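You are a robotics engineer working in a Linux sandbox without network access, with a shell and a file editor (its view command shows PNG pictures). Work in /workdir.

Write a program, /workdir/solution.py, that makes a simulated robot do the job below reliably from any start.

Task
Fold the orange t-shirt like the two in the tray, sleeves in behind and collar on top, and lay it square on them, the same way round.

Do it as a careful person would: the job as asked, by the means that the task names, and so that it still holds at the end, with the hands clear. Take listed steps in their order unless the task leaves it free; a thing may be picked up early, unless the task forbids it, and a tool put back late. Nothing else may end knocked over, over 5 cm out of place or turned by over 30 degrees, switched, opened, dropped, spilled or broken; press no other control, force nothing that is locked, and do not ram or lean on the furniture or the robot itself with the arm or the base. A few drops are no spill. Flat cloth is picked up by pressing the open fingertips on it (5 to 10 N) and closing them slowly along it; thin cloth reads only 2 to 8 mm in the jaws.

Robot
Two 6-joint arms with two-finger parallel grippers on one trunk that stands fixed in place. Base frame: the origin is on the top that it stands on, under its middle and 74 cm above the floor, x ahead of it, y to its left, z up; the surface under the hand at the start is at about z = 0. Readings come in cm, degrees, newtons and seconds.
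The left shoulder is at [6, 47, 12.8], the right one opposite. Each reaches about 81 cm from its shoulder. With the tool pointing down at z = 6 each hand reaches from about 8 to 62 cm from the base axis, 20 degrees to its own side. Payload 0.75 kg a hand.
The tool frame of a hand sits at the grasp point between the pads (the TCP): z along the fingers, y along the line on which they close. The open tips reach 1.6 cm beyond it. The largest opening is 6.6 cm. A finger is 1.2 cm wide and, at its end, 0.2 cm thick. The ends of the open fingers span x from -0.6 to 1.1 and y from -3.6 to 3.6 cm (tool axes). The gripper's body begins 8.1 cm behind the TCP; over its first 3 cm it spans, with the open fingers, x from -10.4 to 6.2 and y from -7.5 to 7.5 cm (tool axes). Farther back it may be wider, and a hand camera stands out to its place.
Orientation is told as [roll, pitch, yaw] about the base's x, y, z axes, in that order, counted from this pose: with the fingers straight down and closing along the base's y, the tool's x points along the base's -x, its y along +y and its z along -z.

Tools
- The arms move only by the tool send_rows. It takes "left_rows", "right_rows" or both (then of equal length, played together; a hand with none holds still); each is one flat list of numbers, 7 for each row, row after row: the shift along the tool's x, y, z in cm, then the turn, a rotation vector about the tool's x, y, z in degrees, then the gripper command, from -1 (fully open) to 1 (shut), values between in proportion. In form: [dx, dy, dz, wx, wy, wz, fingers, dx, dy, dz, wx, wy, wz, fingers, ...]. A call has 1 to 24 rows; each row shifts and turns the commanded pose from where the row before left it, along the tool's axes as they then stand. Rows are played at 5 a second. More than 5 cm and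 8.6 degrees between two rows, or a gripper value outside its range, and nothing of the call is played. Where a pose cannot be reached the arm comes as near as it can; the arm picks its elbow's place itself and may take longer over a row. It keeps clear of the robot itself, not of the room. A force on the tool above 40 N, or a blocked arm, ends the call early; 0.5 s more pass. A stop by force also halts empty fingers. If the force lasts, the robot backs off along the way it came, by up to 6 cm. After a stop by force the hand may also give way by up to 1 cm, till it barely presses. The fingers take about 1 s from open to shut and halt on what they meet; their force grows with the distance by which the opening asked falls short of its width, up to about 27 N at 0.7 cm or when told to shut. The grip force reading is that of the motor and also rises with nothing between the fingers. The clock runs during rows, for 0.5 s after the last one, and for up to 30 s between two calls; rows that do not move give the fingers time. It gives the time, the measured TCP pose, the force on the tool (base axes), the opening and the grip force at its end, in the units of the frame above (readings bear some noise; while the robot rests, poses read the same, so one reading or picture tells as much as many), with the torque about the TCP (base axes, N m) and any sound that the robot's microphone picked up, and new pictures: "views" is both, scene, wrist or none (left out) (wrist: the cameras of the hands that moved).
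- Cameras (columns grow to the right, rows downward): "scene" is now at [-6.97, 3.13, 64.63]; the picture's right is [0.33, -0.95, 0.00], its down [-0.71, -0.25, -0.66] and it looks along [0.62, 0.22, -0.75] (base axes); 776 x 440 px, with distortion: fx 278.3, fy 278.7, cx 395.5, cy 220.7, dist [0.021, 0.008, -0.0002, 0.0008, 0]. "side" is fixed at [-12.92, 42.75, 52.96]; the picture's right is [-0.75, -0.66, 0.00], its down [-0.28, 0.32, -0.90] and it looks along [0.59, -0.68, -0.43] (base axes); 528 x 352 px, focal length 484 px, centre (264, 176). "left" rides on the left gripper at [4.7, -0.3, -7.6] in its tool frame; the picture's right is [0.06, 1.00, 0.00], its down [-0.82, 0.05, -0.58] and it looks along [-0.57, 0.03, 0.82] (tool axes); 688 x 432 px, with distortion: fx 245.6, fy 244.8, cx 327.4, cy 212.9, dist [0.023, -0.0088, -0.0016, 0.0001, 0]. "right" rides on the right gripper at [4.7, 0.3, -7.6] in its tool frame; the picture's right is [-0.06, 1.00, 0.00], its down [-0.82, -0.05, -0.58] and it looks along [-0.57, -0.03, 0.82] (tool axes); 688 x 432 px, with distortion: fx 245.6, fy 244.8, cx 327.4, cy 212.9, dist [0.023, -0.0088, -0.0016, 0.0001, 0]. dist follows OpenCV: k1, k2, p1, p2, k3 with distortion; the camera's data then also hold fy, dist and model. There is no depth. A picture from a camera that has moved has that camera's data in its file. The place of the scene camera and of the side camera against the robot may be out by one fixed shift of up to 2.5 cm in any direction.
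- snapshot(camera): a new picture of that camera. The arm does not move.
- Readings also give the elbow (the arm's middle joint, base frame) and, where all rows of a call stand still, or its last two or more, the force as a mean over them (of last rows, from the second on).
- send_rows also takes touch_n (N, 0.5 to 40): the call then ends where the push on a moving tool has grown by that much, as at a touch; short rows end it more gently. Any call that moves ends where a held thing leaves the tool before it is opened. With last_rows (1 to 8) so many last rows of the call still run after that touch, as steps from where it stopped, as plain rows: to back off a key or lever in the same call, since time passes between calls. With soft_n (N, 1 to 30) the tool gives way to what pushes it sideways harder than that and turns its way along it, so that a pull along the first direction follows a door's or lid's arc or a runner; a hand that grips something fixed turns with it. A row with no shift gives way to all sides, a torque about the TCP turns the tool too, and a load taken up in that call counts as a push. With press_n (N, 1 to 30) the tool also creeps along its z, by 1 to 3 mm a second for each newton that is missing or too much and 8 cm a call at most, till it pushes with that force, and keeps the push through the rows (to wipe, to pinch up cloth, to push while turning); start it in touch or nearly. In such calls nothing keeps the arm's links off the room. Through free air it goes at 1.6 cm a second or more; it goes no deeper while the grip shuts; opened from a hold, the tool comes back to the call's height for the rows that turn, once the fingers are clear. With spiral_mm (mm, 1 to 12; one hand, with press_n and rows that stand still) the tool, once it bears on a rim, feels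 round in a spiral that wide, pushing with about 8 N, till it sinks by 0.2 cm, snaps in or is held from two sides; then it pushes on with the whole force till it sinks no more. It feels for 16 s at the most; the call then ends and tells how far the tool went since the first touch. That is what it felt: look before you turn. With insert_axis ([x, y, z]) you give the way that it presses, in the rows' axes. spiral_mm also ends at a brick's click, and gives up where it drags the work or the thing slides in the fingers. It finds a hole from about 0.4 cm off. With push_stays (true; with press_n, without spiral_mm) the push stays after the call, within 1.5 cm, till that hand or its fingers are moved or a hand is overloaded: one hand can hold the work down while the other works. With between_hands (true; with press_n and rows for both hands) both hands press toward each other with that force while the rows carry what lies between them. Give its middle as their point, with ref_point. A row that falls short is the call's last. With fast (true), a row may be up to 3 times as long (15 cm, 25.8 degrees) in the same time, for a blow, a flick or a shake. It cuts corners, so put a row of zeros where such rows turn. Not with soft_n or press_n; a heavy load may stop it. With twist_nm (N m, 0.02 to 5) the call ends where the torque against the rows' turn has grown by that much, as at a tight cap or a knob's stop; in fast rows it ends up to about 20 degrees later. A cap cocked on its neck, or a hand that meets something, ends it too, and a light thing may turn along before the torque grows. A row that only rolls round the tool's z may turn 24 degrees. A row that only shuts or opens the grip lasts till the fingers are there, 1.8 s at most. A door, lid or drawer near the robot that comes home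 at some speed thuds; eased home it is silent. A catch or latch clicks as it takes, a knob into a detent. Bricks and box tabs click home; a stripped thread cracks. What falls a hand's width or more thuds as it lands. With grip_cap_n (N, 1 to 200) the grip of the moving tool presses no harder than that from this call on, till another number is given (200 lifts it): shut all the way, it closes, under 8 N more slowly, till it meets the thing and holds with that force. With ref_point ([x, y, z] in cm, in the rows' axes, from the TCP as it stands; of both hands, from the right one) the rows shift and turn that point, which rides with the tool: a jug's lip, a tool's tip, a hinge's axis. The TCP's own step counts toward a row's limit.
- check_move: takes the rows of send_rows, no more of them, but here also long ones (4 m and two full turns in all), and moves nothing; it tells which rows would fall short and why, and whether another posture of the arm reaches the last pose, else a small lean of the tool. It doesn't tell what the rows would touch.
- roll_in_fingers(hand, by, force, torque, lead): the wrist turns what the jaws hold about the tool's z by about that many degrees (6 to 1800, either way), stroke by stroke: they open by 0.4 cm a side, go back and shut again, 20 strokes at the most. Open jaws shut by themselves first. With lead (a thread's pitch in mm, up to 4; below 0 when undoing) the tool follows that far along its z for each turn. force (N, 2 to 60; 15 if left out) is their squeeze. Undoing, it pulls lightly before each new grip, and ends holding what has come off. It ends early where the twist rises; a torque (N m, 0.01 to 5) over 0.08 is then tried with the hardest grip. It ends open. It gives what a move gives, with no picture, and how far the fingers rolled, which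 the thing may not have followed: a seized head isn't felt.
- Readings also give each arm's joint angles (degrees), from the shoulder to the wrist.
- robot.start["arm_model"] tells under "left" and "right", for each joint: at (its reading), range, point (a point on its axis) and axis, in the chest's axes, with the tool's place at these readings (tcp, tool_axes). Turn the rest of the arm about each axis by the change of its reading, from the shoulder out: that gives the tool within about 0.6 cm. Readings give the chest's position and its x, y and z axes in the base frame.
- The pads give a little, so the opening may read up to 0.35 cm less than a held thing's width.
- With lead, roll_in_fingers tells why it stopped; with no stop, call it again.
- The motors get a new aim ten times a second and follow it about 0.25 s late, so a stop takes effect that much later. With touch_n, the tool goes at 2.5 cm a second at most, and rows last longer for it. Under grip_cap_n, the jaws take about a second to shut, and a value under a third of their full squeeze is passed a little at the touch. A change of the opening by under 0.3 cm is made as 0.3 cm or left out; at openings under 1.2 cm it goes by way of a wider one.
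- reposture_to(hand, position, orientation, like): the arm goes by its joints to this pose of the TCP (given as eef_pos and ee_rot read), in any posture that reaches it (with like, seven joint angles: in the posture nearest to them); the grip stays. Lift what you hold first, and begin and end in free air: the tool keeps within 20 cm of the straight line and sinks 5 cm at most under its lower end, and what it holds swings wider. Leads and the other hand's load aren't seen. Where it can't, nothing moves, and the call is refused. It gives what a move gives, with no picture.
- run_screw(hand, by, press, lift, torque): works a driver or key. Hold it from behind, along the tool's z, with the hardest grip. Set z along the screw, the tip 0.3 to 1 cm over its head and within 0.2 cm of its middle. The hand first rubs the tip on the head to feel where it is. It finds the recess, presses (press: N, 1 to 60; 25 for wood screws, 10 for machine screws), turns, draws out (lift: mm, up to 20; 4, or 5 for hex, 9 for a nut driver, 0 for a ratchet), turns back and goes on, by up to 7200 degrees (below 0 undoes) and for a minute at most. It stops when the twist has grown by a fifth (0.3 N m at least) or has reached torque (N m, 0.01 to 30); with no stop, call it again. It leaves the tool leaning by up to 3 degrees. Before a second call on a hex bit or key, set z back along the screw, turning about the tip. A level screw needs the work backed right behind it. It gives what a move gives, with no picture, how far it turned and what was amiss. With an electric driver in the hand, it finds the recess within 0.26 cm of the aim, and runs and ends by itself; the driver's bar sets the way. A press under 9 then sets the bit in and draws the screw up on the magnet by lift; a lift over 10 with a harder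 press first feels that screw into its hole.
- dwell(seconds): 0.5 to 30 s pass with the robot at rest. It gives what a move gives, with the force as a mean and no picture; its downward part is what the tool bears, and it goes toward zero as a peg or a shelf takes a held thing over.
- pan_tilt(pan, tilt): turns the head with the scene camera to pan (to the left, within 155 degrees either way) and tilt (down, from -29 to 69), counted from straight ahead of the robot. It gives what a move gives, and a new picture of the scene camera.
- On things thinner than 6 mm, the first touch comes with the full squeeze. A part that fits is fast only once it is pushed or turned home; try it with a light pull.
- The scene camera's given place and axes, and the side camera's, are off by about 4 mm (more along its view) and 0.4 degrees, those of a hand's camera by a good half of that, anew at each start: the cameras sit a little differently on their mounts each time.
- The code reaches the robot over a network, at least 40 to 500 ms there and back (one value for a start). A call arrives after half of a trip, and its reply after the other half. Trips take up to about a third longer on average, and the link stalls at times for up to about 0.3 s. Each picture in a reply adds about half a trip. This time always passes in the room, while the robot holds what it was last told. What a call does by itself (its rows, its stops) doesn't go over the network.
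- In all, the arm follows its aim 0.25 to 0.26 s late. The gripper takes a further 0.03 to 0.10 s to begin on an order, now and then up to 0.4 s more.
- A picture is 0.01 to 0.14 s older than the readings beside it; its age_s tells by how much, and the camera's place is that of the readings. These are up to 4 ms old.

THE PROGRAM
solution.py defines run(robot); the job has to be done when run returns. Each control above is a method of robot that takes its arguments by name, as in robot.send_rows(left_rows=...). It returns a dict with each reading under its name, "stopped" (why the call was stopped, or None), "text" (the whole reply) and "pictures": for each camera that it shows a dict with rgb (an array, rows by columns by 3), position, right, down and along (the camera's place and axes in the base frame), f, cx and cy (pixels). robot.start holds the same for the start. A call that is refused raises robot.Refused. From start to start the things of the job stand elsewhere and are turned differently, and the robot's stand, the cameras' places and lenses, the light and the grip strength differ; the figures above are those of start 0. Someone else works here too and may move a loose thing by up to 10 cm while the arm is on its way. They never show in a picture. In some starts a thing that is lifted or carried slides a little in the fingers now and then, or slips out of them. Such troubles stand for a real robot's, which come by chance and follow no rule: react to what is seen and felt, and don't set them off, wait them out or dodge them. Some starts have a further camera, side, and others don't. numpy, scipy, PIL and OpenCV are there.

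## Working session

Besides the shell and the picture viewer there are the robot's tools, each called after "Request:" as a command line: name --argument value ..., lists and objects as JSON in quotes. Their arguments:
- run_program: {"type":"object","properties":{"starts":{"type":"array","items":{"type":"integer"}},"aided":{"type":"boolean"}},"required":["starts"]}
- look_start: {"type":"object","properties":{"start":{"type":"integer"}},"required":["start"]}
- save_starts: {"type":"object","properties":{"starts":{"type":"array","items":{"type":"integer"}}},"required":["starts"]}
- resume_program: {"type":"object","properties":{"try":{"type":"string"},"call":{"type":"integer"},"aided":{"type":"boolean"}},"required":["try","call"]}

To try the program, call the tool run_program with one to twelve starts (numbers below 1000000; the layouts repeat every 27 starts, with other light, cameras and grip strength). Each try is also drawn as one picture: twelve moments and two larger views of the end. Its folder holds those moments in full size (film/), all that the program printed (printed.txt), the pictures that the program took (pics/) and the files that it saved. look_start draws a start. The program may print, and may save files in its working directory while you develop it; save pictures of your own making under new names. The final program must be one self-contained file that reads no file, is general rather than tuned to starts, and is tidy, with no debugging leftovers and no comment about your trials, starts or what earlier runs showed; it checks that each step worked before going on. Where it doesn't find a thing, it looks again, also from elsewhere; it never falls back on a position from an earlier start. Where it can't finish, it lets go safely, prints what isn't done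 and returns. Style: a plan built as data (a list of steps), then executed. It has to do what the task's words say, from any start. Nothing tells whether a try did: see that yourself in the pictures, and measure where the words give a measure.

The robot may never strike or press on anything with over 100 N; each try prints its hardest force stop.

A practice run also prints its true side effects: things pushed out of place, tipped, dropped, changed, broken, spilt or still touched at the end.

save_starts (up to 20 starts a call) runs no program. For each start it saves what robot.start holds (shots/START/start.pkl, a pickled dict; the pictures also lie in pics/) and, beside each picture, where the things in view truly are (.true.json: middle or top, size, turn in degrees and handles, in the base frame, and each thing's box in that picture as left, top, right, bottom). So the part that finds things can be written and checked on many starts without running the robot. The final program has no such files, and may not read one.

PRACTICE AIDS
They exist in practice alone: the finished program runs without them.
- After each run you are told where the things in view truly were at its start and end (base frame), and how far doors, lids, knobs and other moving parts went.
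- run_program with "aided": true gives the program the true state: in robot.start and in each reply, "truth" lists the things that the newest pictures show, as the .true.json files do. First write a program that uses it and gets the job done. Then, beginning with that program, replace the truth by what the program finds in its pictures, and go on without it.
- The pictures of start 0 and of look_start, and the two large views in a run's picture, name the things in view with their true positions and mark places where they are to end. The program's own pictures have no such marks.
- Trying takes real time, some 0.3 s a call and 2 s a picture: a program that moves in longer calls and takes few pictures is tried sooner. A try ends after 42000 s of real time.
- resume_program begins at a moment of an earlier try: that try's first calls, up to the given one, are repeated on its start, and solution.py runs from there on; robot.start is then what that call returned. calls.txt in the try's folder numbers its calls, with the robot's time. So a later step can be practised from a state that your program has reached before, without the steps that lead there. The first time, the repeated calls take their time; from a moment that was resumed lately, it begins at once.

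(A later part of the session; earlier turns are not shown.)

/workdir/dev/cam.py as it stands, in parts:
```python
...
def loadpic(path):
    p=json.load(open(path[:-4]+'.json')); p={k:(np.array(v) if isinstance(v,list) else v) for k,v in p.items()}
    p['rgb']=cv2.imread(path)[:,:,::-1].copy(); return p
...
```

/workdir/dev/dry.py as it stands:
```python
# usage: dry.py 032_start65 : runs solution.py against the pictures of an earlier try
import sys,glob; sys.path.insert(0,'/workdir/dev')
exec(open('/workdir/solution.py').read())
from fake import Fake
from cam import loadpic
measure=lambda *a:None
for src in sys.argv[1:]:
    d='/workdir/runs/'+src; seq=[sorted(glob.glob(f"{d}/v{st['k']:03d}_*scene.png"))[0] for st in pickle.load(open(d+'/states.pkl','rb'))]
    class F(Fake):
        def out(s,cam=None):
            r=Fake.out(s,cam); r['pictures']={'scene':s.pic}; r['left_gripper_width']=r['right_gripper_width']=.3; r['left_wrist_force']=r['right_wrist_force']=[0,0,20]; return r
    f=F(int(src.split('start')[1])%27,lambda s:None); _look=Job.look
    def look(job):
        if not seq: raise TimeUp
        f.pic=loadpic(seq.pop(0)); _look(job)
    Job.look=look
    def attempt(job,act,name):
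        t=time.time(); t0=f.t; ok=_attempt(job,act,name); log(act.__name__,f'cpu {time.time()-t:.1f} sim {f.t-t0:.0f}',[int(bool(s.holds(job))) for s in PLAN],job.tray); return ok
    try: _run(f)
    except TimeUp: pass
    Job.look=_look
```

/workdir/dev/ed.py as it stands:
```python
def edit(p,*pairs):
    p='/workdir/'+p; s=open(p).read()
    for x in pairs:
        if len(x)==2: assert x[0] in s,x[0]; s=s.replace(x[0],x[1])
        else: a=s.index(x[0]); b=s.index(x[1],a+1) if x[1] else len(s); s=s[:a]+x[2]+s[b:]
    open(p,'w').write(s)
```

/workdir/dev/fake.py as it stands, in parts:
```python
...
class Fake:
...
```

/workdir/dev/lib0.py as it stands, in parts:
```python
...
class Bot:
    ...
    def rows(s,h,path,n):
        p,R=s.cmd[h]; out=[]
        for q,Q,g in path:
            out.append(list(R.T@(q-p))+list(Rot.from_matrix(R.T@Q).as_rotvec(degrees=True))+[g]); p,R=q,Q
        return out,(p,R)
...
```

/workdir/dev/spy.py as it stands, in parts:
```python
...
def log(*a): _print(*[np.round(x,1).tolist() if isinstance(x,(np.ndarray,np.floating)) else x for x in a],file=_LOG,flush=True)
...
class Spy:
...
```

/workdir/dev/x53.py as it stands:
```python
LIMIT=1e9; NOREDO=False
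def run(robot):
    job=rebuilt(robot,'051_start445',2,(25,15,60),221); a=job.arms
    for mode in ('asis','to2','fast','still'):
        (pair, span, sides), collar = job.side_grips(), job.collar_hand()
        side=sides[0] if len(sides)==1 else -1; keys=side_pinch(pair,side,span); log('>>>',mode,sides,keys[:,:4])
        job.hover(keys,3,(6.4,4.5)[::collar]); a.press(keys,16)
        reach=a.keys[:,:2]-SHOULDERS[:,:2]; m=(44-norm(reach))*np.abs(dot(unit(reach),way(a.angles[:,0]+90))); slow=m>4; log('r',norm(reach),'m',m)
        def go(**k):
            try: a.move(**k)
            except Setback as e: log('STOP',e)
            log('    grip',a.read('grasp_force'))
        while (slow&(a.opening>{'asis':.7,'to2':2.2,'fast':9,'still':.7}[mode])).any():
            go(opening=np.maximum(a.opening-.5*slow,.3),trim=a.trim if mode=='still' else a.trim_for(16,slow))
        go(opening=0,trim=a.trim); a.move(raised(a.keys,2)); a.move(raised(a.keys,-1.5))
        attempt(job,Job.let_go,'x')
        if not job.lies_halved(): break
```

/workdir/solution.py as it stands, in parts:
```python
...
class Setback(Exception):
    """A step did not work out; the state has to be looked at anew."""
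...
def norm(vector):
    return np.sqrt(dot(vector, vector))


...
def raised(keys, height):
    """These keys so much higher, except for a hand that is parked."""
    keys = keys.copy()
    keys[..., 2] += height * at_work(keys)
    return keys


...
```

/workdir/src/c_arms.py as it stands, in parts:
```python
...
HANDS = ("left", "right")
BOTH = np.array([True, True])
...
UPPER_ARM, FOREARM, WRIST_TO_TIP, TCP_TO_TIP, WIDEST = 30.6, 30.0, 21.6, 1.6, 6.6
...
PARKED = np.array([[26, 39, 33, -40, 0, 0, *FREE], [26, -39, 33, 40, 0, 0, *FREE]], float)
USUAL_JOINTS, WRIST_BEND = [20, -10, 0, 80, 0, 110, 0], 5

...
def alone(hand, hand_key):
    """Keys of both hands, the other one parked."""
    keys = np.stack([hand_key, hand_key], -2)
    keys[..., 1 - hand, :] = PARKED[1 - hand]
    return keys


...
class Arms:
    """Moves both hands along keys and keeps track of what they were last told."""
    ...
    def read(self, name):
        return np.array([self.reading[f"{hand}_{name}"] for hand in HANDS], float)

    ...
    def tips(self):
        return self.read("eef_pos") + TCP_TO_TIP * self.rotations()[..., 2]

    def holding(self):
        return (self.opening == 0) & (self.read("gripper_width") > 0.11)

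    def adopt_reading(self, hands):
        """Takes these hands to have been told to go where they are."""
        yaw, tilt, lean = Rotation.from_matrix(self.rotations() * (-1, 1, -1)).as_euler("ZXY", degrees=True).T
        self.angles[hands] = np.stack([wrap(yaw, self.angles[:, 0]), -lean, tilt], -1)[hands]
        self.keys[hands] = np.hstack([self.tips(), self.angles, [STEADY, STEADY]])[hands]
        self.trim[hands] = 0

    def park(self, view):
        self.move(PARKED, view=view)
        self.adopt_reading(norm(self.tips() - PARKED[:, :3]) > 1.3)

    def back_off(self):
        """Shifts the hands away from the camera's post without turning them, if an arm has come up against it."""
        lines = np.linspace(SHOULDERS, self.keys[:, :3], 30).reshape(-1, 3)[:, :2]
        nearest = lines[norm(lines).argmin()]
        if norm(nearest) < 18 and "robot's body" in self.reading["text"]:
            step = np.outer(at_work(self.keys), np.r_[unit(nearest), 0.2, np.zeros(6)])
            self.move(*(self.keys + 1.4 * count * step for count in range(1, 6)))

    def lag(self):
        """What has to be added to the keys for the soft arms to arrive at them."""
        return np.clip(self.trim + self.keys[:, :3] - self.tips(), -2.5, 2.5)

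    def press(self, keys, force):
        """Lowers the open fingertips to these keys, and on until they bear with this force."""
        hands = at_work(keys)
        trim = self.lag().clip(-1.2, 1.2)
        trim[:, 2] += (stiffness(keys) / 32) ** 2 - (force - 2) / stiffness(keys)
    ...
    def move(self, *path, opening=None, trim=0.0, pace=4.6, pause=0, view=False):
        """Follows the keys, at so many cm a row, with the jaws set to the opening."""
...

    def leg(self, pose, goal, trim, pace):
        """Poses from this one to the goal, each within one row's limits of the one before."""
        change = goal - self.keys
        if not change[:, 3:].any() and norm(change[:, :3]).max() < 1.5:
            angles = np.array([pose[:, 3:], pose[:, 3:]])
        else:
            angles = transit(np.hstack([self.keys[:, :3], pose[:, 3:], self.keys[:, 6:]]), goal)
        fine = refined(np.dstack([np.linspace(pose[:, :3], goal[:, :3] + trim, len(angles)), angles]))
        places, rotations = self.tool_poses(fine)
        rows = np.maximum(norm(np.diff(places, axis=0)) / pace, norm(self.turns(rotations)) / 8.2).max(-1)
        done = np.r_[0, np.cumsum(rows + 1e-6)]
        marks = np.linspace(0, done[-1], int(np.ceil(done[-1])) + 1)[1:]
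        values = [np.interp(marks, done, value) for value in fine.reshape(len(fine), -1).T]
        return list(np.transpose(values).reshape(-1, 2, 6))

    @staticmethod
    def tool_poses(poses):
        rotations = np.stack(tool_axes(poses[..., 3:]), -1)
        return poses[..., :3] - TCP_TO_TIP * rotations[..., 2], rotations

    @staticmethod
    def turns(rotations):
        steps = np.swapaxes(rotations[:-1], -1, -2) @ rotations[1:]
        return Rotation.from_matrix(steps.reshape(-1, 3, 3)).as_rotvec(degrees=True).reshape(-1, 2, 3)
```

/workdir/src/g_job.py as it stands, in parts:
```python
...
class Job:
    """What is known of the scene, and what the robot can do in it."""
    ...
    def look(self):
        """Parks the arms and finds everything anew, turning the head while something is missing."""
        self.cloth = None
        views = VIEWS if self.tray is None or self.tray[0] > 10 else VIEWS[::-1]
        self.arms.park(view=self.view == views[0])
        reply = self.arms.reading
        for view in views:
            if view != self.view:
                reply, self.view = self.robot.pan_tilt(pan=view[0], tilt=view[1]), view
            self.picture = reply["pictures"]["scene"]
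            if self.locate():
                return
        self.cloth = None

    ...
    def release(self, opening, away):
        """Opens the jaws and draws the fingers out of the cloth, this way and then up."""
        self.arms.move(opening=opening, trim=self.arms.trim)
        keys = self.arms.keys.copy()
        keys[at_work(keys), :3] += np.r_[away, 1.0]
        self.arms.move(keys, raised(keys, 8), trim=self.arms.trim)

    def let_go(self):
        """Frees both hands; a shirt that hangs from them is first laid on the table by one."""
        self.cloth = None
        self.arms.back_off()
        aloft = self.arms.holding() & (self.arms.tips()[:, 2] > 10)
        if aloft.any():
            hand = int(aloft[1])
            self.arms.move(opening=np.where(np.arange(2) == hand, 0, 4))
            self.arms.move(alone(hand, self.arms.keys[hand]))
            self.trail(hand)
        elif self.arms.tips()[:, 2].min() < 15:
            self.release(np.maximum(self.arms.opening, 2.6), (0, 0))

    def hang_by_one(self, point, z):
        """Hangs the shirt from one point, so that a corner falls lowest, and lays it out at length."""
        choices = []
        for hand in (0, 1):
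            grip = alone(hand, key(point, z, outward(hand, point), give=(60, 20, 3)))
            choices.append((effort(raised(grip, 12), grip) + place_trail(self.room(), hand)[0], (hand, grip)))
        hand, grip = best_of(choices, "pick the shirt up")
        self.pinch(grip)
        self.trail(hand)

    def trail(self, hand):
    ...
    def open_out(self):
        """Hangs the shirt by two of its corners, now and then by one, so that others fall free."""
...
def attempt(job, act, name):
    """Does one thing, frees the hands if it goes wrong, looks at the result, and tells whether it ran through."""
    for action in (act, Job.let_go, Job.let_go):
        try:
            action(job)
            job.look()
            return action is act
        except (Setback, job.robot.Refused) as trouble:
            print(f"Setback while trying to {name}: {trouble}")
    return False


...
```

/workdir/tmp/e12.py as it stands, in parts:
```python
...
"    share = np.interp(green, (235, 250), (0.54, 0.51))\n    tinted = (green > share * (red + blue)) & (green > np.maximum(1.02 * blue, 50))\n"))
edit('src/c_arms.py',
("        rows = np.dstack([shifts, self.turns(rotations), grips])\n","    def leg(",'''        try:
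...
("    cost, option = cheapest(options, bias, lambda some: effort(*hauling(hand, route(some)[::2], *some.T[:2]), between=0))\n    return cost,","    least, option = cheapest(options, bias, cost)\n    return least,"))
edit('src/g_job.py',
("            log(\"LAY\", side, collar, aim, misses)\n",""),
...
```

```bash
cd /workdir && python3 - <<'E'
import sys; sys.path.insert(0,'dev')
from ed import edit
edit('src/c_arms.py',
("USUAL_JOINTS, WRIST_BEND = [20, -10, 0, 80, 0, 110, 0], 5","PARKED_JOINTS, WRIST_BEND = [21, -23, 0, 90, 0, 113, -19], 5"),
("""    def park(self, view):
        self.move(PARKED, view=view)
        self.adopt_reading(norm(self.tips() - PARKED[:, :3]) > 1.3)
""",'''    def park(self, view):
        for hand in np.flatnonzero(self.read("joint angles")[:, WRIST_BEND] < 0):
            self.park_by_joints(hand)
        self.move(PARKED, view=view)
        self.adopt_reading(norm(self.tips() - PARKED[:, :3]) > 1.3)

    def park_by_joints(self, hand):
        """Lifts this hand clear and parks it in the arm's usual posture, which rights a wrist that has flipped."""
        for _ in range(4):
            if self.tips()[hand, 2] < 16:
                with suppress(Setback):
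                    self.move(trim=np.outer(np.arange(2) == hand, (0, 0, 4.5)))
                self.adopt_reading(BOTH)
        x, y, z, yaw = PARKED[hand, :4].tolist()
        with suppress(self.robot.Refused):
            self.reading = self.robot.reposture_to(hand=HANDS[hand], position=[x, y, z + TCP_TO_TIP],
                                                   orientation=[0, 0, yaw], like=PARKED_JOINTS)
            self.angles[hand, 0] = yaw
        self.adopt_reading(BOTH)
'''))
edit('src/g_job.py',
("    def let_go(self):","    def hang_by_one(",'''    def loosen(self):
        """Opens the jaws, except those of one hand if the shirt hangs from it."""
        aloft = self.arms.holding() & (self.arms.tips()[:, 2] > 10)
        keeper = aloft & (np.arange(2) == aloft[1])
        self.arms.move(opening=np.maximum(self.arms.opening, 4 if aloft.any() else 2.6) * ~keeper, trim=self.arms.trim)

    def let_go(self):
        """Frees both hands; a shirt that hangs from them is first laid on the table by one."""
        self.cloth = None
        self.arms.back_off()
        self.loosen()
        if self.arms.holding().any():
            hand = self.arms.holding().argmax()
            self.arms.move(alone(hand, self.arms.keys[hand]))
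            self.trail(hand)
        elif self.arms.tips()[:, 2].min() < 15:
            self.release(self.arms.opening, (0, 0))

    def untangle(self):
        """Lets go with arms that no longer follow their rows."""
        self.loosen()
        for hand in np.argsort(self.arms.holding()):
            self.arms.park_by_joints(hand)
        self.let_go()

'''),
("for action in (act, Job.let_go, Job.let_go):","for action in (act, Job.let_go, Job.let_go, Job.untangle):"))
s=open('tmp/src_054/c_arms.py').read(); a=s.index("    def leg("); b=s.index("    @staticmethod",a)
open('dev/x55.py','w').write("class Old:\n"+s[a:b]+'''
LIMIT=1e9; NOREDO=False
def run(robot):
    global place_spread
    r=Spy(robot); job=Job(r); a=job.arms; attempt(job,Job.search,'look'); new=Arms.leg
    J=lambda:log('   joints',a.read('joint angles').round(),'tips',a.tips().round())
    L=pickle.load(open('/workdir/tmp/legs/054_start458.pkl','rb'))
    def flip1(job):
        Arms.leg=Old.leg
        try:
            g=L[140]['keys'].copy(); g[1,3:6]=L[140]['pose'][1,3:]; g[1,6:]=3
            a.move(raised(g,6),g); J(); a.keys=L[140]['keys'].copy(); a.move(PARKED)
        finally: Arms.leg=new; J()
    attempt(job,flip1,'flip1'); J()
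    def flip2(job):
        global place_spread
        Arms.leg=Old.leg; ps=place_spread; place_spread=lambda *x:(0,np.array([20,-2,15,-1,42.]))
        try: job.open_out()
        finally: Arms.leg=new; place_spread=ps; J()
    attempt(job,flip2,'flip2'); J()
    def flip3(job):
        _hold=job.check_holding
        def hold(*x):
            if a.tips()[:,2].min()>40: raise Setback('test')
        job.check_holding=hold
        with suppress(Setback): job.open_out()
        job.check_holding=_hold; job.untangle()
    attempt(job,flip3,'flip3'); J()
''')
E
awk 'length>120{print FILENAME": "FNR}' src/*.py; dev/build.sh dev/x34.py; timeout 500 python3 dev/dry.py 043_start147 2>&1 | tail -3; dev/build.sh dev/x55.py; python3 - <<'E' 2>&1 | grep -v '^[0-9]* .*play' | cut -c1-200 | tail -20
import sys; sys.path.insert(0,'/workdir/dev')
exec(open('/workdir/solution.py').read())
from fake import Fake
from cam import loadpic
class F(Fake):
    def out(s,cam=None):
        r=Fake.out(s,cam); r['pictures']={'scene':s.pic}; r['left_gripper_width']=r['right_gripper_width']=.3; r['left_wrist_force']=r['right_wrist_force']=[0,0,20]; return r
    def reposture_to(s,hand,position,orientation,like):
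        json.dumps([hand,position,orientation,like]); s.p[hand]=(np.array(position),Rotation.from_euler('xyz',orientation,degrees=True).as_matrix()*(-1,1,-1)); return s.out()
f=F(5,lambda s:None); f.pic=loadpic('runs/054_start464/pics/002_scene.png'); run(f)
E
```

```text
draw_tray cpu 1.8 sim 18 [1, 0, 0, 0, 1, 1, 0, 0] [30.9, 22.7, 54.4]
fold_sides cpu 2.4 sim 36 [1, 0, 0, 0, 0, 0, 0, 0] [31.0, 22.8, 54.5]
make_room cpu 2.8 sim 14 [1, 1, 0, 0, 0, 0, 0, 0] [33.9, 36.7, -5.4]
>>> search
2 attempt.look t=3.0
   area 243 frame None hem None flat None halved None tray [40.7, 43.9, -1.3] laid False flaws 
>>> flip1
   joints [[50.0, 8.0, 0.0, 68.0, 0.0, 105.0, 50.0], [52.0, 18.0, 0.0, 58.0, 0.0, 104.0, 52.0]] tips [[26.0, 39.0, 33.0], [24.0, 28.0, 10.0]]
   joints [[50.0, 8.0, 0.0, 68.0, 0.0, 105.0, 50.0], [52.0, 18.0, 0.0, 58.0, 0.0, 104.0, 52.0]] tips [[26.0, 39.0, 33.0], [26.0, -39.0, 33.0]]
   area 243 frame None hem None flat None halved None tray [40.7, 43.9, -1.3] laid False flaws 
   joints [[50.0, 8.0, 0.0, 68.0, 0.0, 105.0, 50.0], [52.0, 18.0, 0.0, 58.0, 0.0, 104.0, 52.0]] tips [[26.0, 39.0, 33.0], [26.0, -39.0, 33.0]]
>>> flip2
   joints [[50.0, 8.0, 0.0, 68.0, 0.0, 105.0, 50.0], [52.0, 18.0, 0.0, 58.0, 0.0, 104.0, 52.0]] tips [[20.0, 11.0, 10.0], [26.0, -14.0, 10.0]]
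   area 243 frame None hem None flat None halved None tray [40.7, 43.9, -1.3] laid False flaws 
   joints [[50.0, 8.0, 0.0, 68.0, 0.0, 105.0, 50.0], [52.0, 18.0, 0.0, 58.0, 0.0, 104.0, 52.0]] tips [[26.0, 39.0, 33.0], [26.0, -39.0, 33.0]]
>>> flip3
19 untangle.park_by_joints t=44.4
20 untangle.park_by_joints t=45.2
   area 243 frame None hem None flat None halved None tray [40.7, 43.9, -1.3] laid False flaws 
   joints [[50.0, 8.0, 0.0, 68.0, 0.0, 105.0, 50.0], [52.0, 18.0, 0.0, 58.0, 0.0, 104.0, 52.0]] tips [[26.0, 39.0, 33.0], [26.0, -39.0, 33.0]]
```

Request:
run_program --starts '[464]' --aided true

```text
start 464: the program ran to its end; ended at 86 s after 34 calls; force stops 0; side effects: none; picture: runs/055_start464/film.png
truly, at the start (base frame, cm): orange t-shirt middle [38.2, 10.7, 3.4], its own corners (two of the hem, then the upper outer ends) [[40.7, 15.0, 0.1], [39.6, 8.5, 0.1], [39.7, 1.3, 0.1], [35.5, 18.1, 0.1]], the middle of its top edge [38.9, 7.4, 6.2], 18% lying open; folded green t-shirt middle [39.9, 44.2, 3.5], turned 90.0 degrees; folded blue t-shirt middle [38.9, 44.3, 1.4], turned 87.0 degrees; ironing tray middle [40.6, 43.8, 0.7], turned 89.0 degrees
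truly, at the end (base frame, cm): orange t-shirt middle [32.6, -1.8, 1.4], its own corners (two of the hem, then the upper outer ends) [[29.7, -14.1, 0.2], [22.2, -2.5, 1.0], [27.1, 19.1, 0.3], [31.0, -22.3, 0.8]], the middle of its top edge [35.7, -3.6, 3.0], 36% lying open; folded green t-shirt middle [39.9, 44.2, 3.5], turned 90.0 degrees; folded blue t-shirt middle [38.9, 44.3, 1.4], turned 87.0 degrees; ironing tray middle [40.6, 43.8, 0.7], turned 89.0 degrees
```

```bash
cd /workdir && sed 's/\.play//; s/hand out of reach, approached as far as the arm can: row [0-9]*//' runs/055_start464/log.txt | cut -c1-250; timeout 400 python3 dev/seen.py 054
```

```text
>>> search
1 park t=2.2
2 attempt.look t=3.5
   area 243 frame None hem None flat None halved None tray [40.6, 43.9, -1.3] laid False flaws 
>>> flip1
3 flip1 t=8.6 cpu=0.8 |r 23.8,27.9,10.5 F2 w6.6
   joints [[21.0, -22.0, 0.0, 90.0, 0.0, 113.0, -18.0], [79.0, 55.0, 0.0, 46.0, -32.0, 16.0, 34.0]] tips [[26.0, 39.0, 33.0], [24.0, 28.0, 10.0]]
4 flip1 t=12.9
   joints [[21.0, -22.0, 0.0, 90.0, 0.0, 113.0, -18.0], [-31.0, -37.0, 0.0, 117.0, 55.0, 105.0, -88.0]] tips [[26.0, 39.0, 33.0], [26.0, -39.0, 33.0]]
5 park t=13.8
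   area 243 frame None hem None flat None halved None tray [40.6, 43.9, -1.3] laid False flaws 
   joints [[21.0, -22.0, 0.0, 90.0, 0.0, 113.0, -18.0], [-31.0, -37.0, 0.0, 117.0, 55.0, 106.0, -88.0]] tips [[26.0, 39.0, 33.0], [26.0, -39.0, 33.0]]
>>> flip2
6 hover t=18.0 cpu=0.6 |l 35.0,17.7,3.8 F3 w4.01 |r 39.0,1.8,4.0 F3 w4.01
7 press t=19.6 |l 34.9,17.8,0.5 F11 w4.01 |r 39.2,2.1,0.5 F14 w3.98
8 shut t=25.2 |l 35.1,17.7,0.6 F12 w0.61 |r 39.3,2.2,0.5 F14 w0.54
9 hang_by_two t=30.1 |l -20.2,0.4,49.3 F-9 w0.51 |r -13.9,-24.8,49.6 F-6 w0.51
10 hang_by_two t=36.9 |l 16.7,10.5,1.4 F2 w0.51 |r 23.4,-14.6,1.6 F1 w0.48
11 release t=38.2 |l 16.8,10.5,1.3 F-0 w3.03 |r 23.4,-14.6,1.6 F1 w2.99
12 release t=39.6 |l 19.4,11.3,9.1 F-5 w3.03 |r 26.2,-13.6,9.3 F-4 w2.99
   joints [[57.0, 6.0, 0.0, 109.0, 24.0, 64.0, -26.0], [48.0, 18.0, 0.0, 93.0, 20.0, 83.0, -60.0]] tips [[19.0, 11.0, 9.0], [26.0, -14.0, 9.0]]
13 park t=42.1
   area 521 frame None hem None flat None halved None tray [40.6, 43.9, -1.3] laid False flaws 
   joints [[22.0, -23.0, 0.0, 91.0, 1.0, 112.0, -18.0], [22.0, -22.0, 0.0, 90.0, 1.0, 113.0, -19.0]] tips [[26.0, 39.0, 33.0], [26.0, -39.0, 33.0]]
>>> flip3
14 hover t=47.3 cpu=1.2 |l -2.5,8.0,3.2 F3 w4.01 |r 19.7,-16.7,3.8 F4 w3.98
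15 press t=48.7 |l -2.6,8.1,0.4 F10 w4.05 |r 19.7,-16.6,0.3 F5 w3.98
16 press t=49.5 |l -2.7,8.0,0.4 F10 w4.05 |r 19.7,-16.5,0.3 F14 w3.98
17 shut t=51.0 |l -2.7,8.0,0.3 F8 w0.31 |r 19.8,-16.3,0.3 F9 w3.47
18 shut t=51.9 |l -2.7,8.0,0.3 F8 w0.31 |r 19.8,-16.3,0.3 F12 w2.79
19 shut t=53.5 |l -2.7,8.0,0.3 F9 w0.31 |r 19.8,-16.2,0.3 F12 w2.52
20 shut t=55.1 |l -2.7,8.0,0.3 F8 w0.31 |r 19.8,-16.2,0.3 F11 w1.8
21 shut t=56.0 |l -2.7,8.0,0.3 F8 w0.31 |r 19.8,-16.2,0.3 F9 w1.36
22 shut t=57.4 |l -2.7,8.0,0.3 F8 w0.31 |r 19.9,-16.1,0.3 F16 w0.78
23 shut t=58.3 |l -2.7,8.0,0.3 F8 w0.31 |r 19.9,-16.1,0.3 F15 w0.34
24 hang_by_two t=62.9 |l 49.7,17.3,50.1 F-10 w0.27 |r 49.8,-17.1,50.1 F-9 w0.31
25 loosen t=64.8 |l 49.6,17.3,50.1 F-9 w3.98 |r 49.8,-17.1,50.1 F-9 w0.31
26 untangle.park_by_joints t=66.6
27 untangle.park_by_joints t=68.8
28 loosen t=69.6
29 let_go t=70.6
30 trail t=74.2 |r 29.7,-26.6,53.0 F-5 w0.27
31 trail t=79.1 |r 30.9,18.3,1.2 F1 w0.27
32 release t=80.6 |r 30.8,18.4,1.2 F1 w3.94
33 release t=82.0 |r 30.8,20.3,6.9 F-4 w3.98
34 park t=85.5
   area 561 frame None hem [[41.5, -6.0], [32.5, 18.2]] flat None halved None tray [40.6, 43.9, -1.3] laid False flaws 
   joints [[22.0, -23.0, 0.0, 90.0, -0.0, 113.0, -18.0], [22.0, -23.0, 0.0, 91.0, 0.0, 113.0, -17.0]] tips [[26.0, 39.0, 33.0], [26.0, -39.0, 33.0]]
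457 77 untidy 0.60 L,R,fold,top [-0.1 -0.9 -0.5 -0.7] max [ 0.4  0.2 -0.  -0.1] min [-0.6 -1.  -1.5 -2.3] neck [0.75 0.42]
458 105 untidy 1.10 L,R,fold,top [-2.6  2.4  0.2 -0. ] max [-2.1  3.2  1.1  1.1] min [-3.   1.7 -3.5 -1.6] neck [-2.25  0.73]
460 76 untidy 0.49 L,R,fold,top [ 0.5  0.5 -0.3  0. ] max [1.4 0.9 0.5 0.5] min [ 0.2 -0.  -0.6 -0.8] neck [0.   0.22]
461 78 untidy 0.83 L,R,fold,top [-0.   0.7  0.1  0.4] max [0.4 1.5 0.6 1.3] min [-1.1 -1.1 -1.  -1.6] neck [0.5  0.58]
461 216 untidy 1.32 L,R,fold,top [ 1.   1.2 -0.   0.1] max [1.2 2.5 0.2 0.4] min [ 0.4 -1.4 -0.1 -1.7] neck [1.   0.46]
461 345 untidy 0.84 L,R,fold,top [ 0.4  0.5 -0.4  0.4] max [0.6 2.  0.5 1. ] min [-0.3 -0.  -0.5 -1. ] neck [1.  0.2]
463 70 untidy 0.74 L,R,fold,top [-0.  -0.4 -0.5  0. ] max [ 0.4 -0.3  1.4  1.2] min [-0.8 -0.5 -0.9 -0.6] neck [1.25 0.19]
464 74 untidy 0.80 L,R,fold,top [-0.3  0.2 -1.1 -1. ] max [-0.   1.2  0.2 -0.4] min [-0.4 -0.5 -1.8 -1.8] neck [1.75 0.24]
466 75 untidy 0.91 L,R,fold,top [ 0.2 -0.5 -1.  -1.7] max [ 0.6  1.7 -0.3 -1.1] min [-0.  -1.3 -2.4 -2.5] neck [2.   0.37]
467 68 untidy 0.46 L,R,fold,top [ 0.1 -0.1 -0.3  0. ] max [ 0.2 -0.   0.1  0.2] min [-0.9 -0.4 -1.1 -0.7] neck [0.25 0.18]
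469 124 untidy 0.51 L,R,fold,top [ 0.5 -0.3 -0.4 -0. ] max [ 0.7  0.4 -0.1  1.3] min [ 0.1 -1.3 -0.6 -0.7] neck [-1.    0.32]
470 79 untidy 0.47 L,R,fold,top [-0.1  0.4  0.7 -0.3] max [-0.   0.9  2.   0.2] min [-1.1  0.1  0.6 -1.3] neck [-0.5   0.29]
472 224 untidy 0.45 L,R,fold,top [ 0.4 -0.3 -0.8  0.2] max [0.9 0.1 0.5 0.5] min [-0.8 -0.8 -1.  -0.4] neck [1.   0.27]
```

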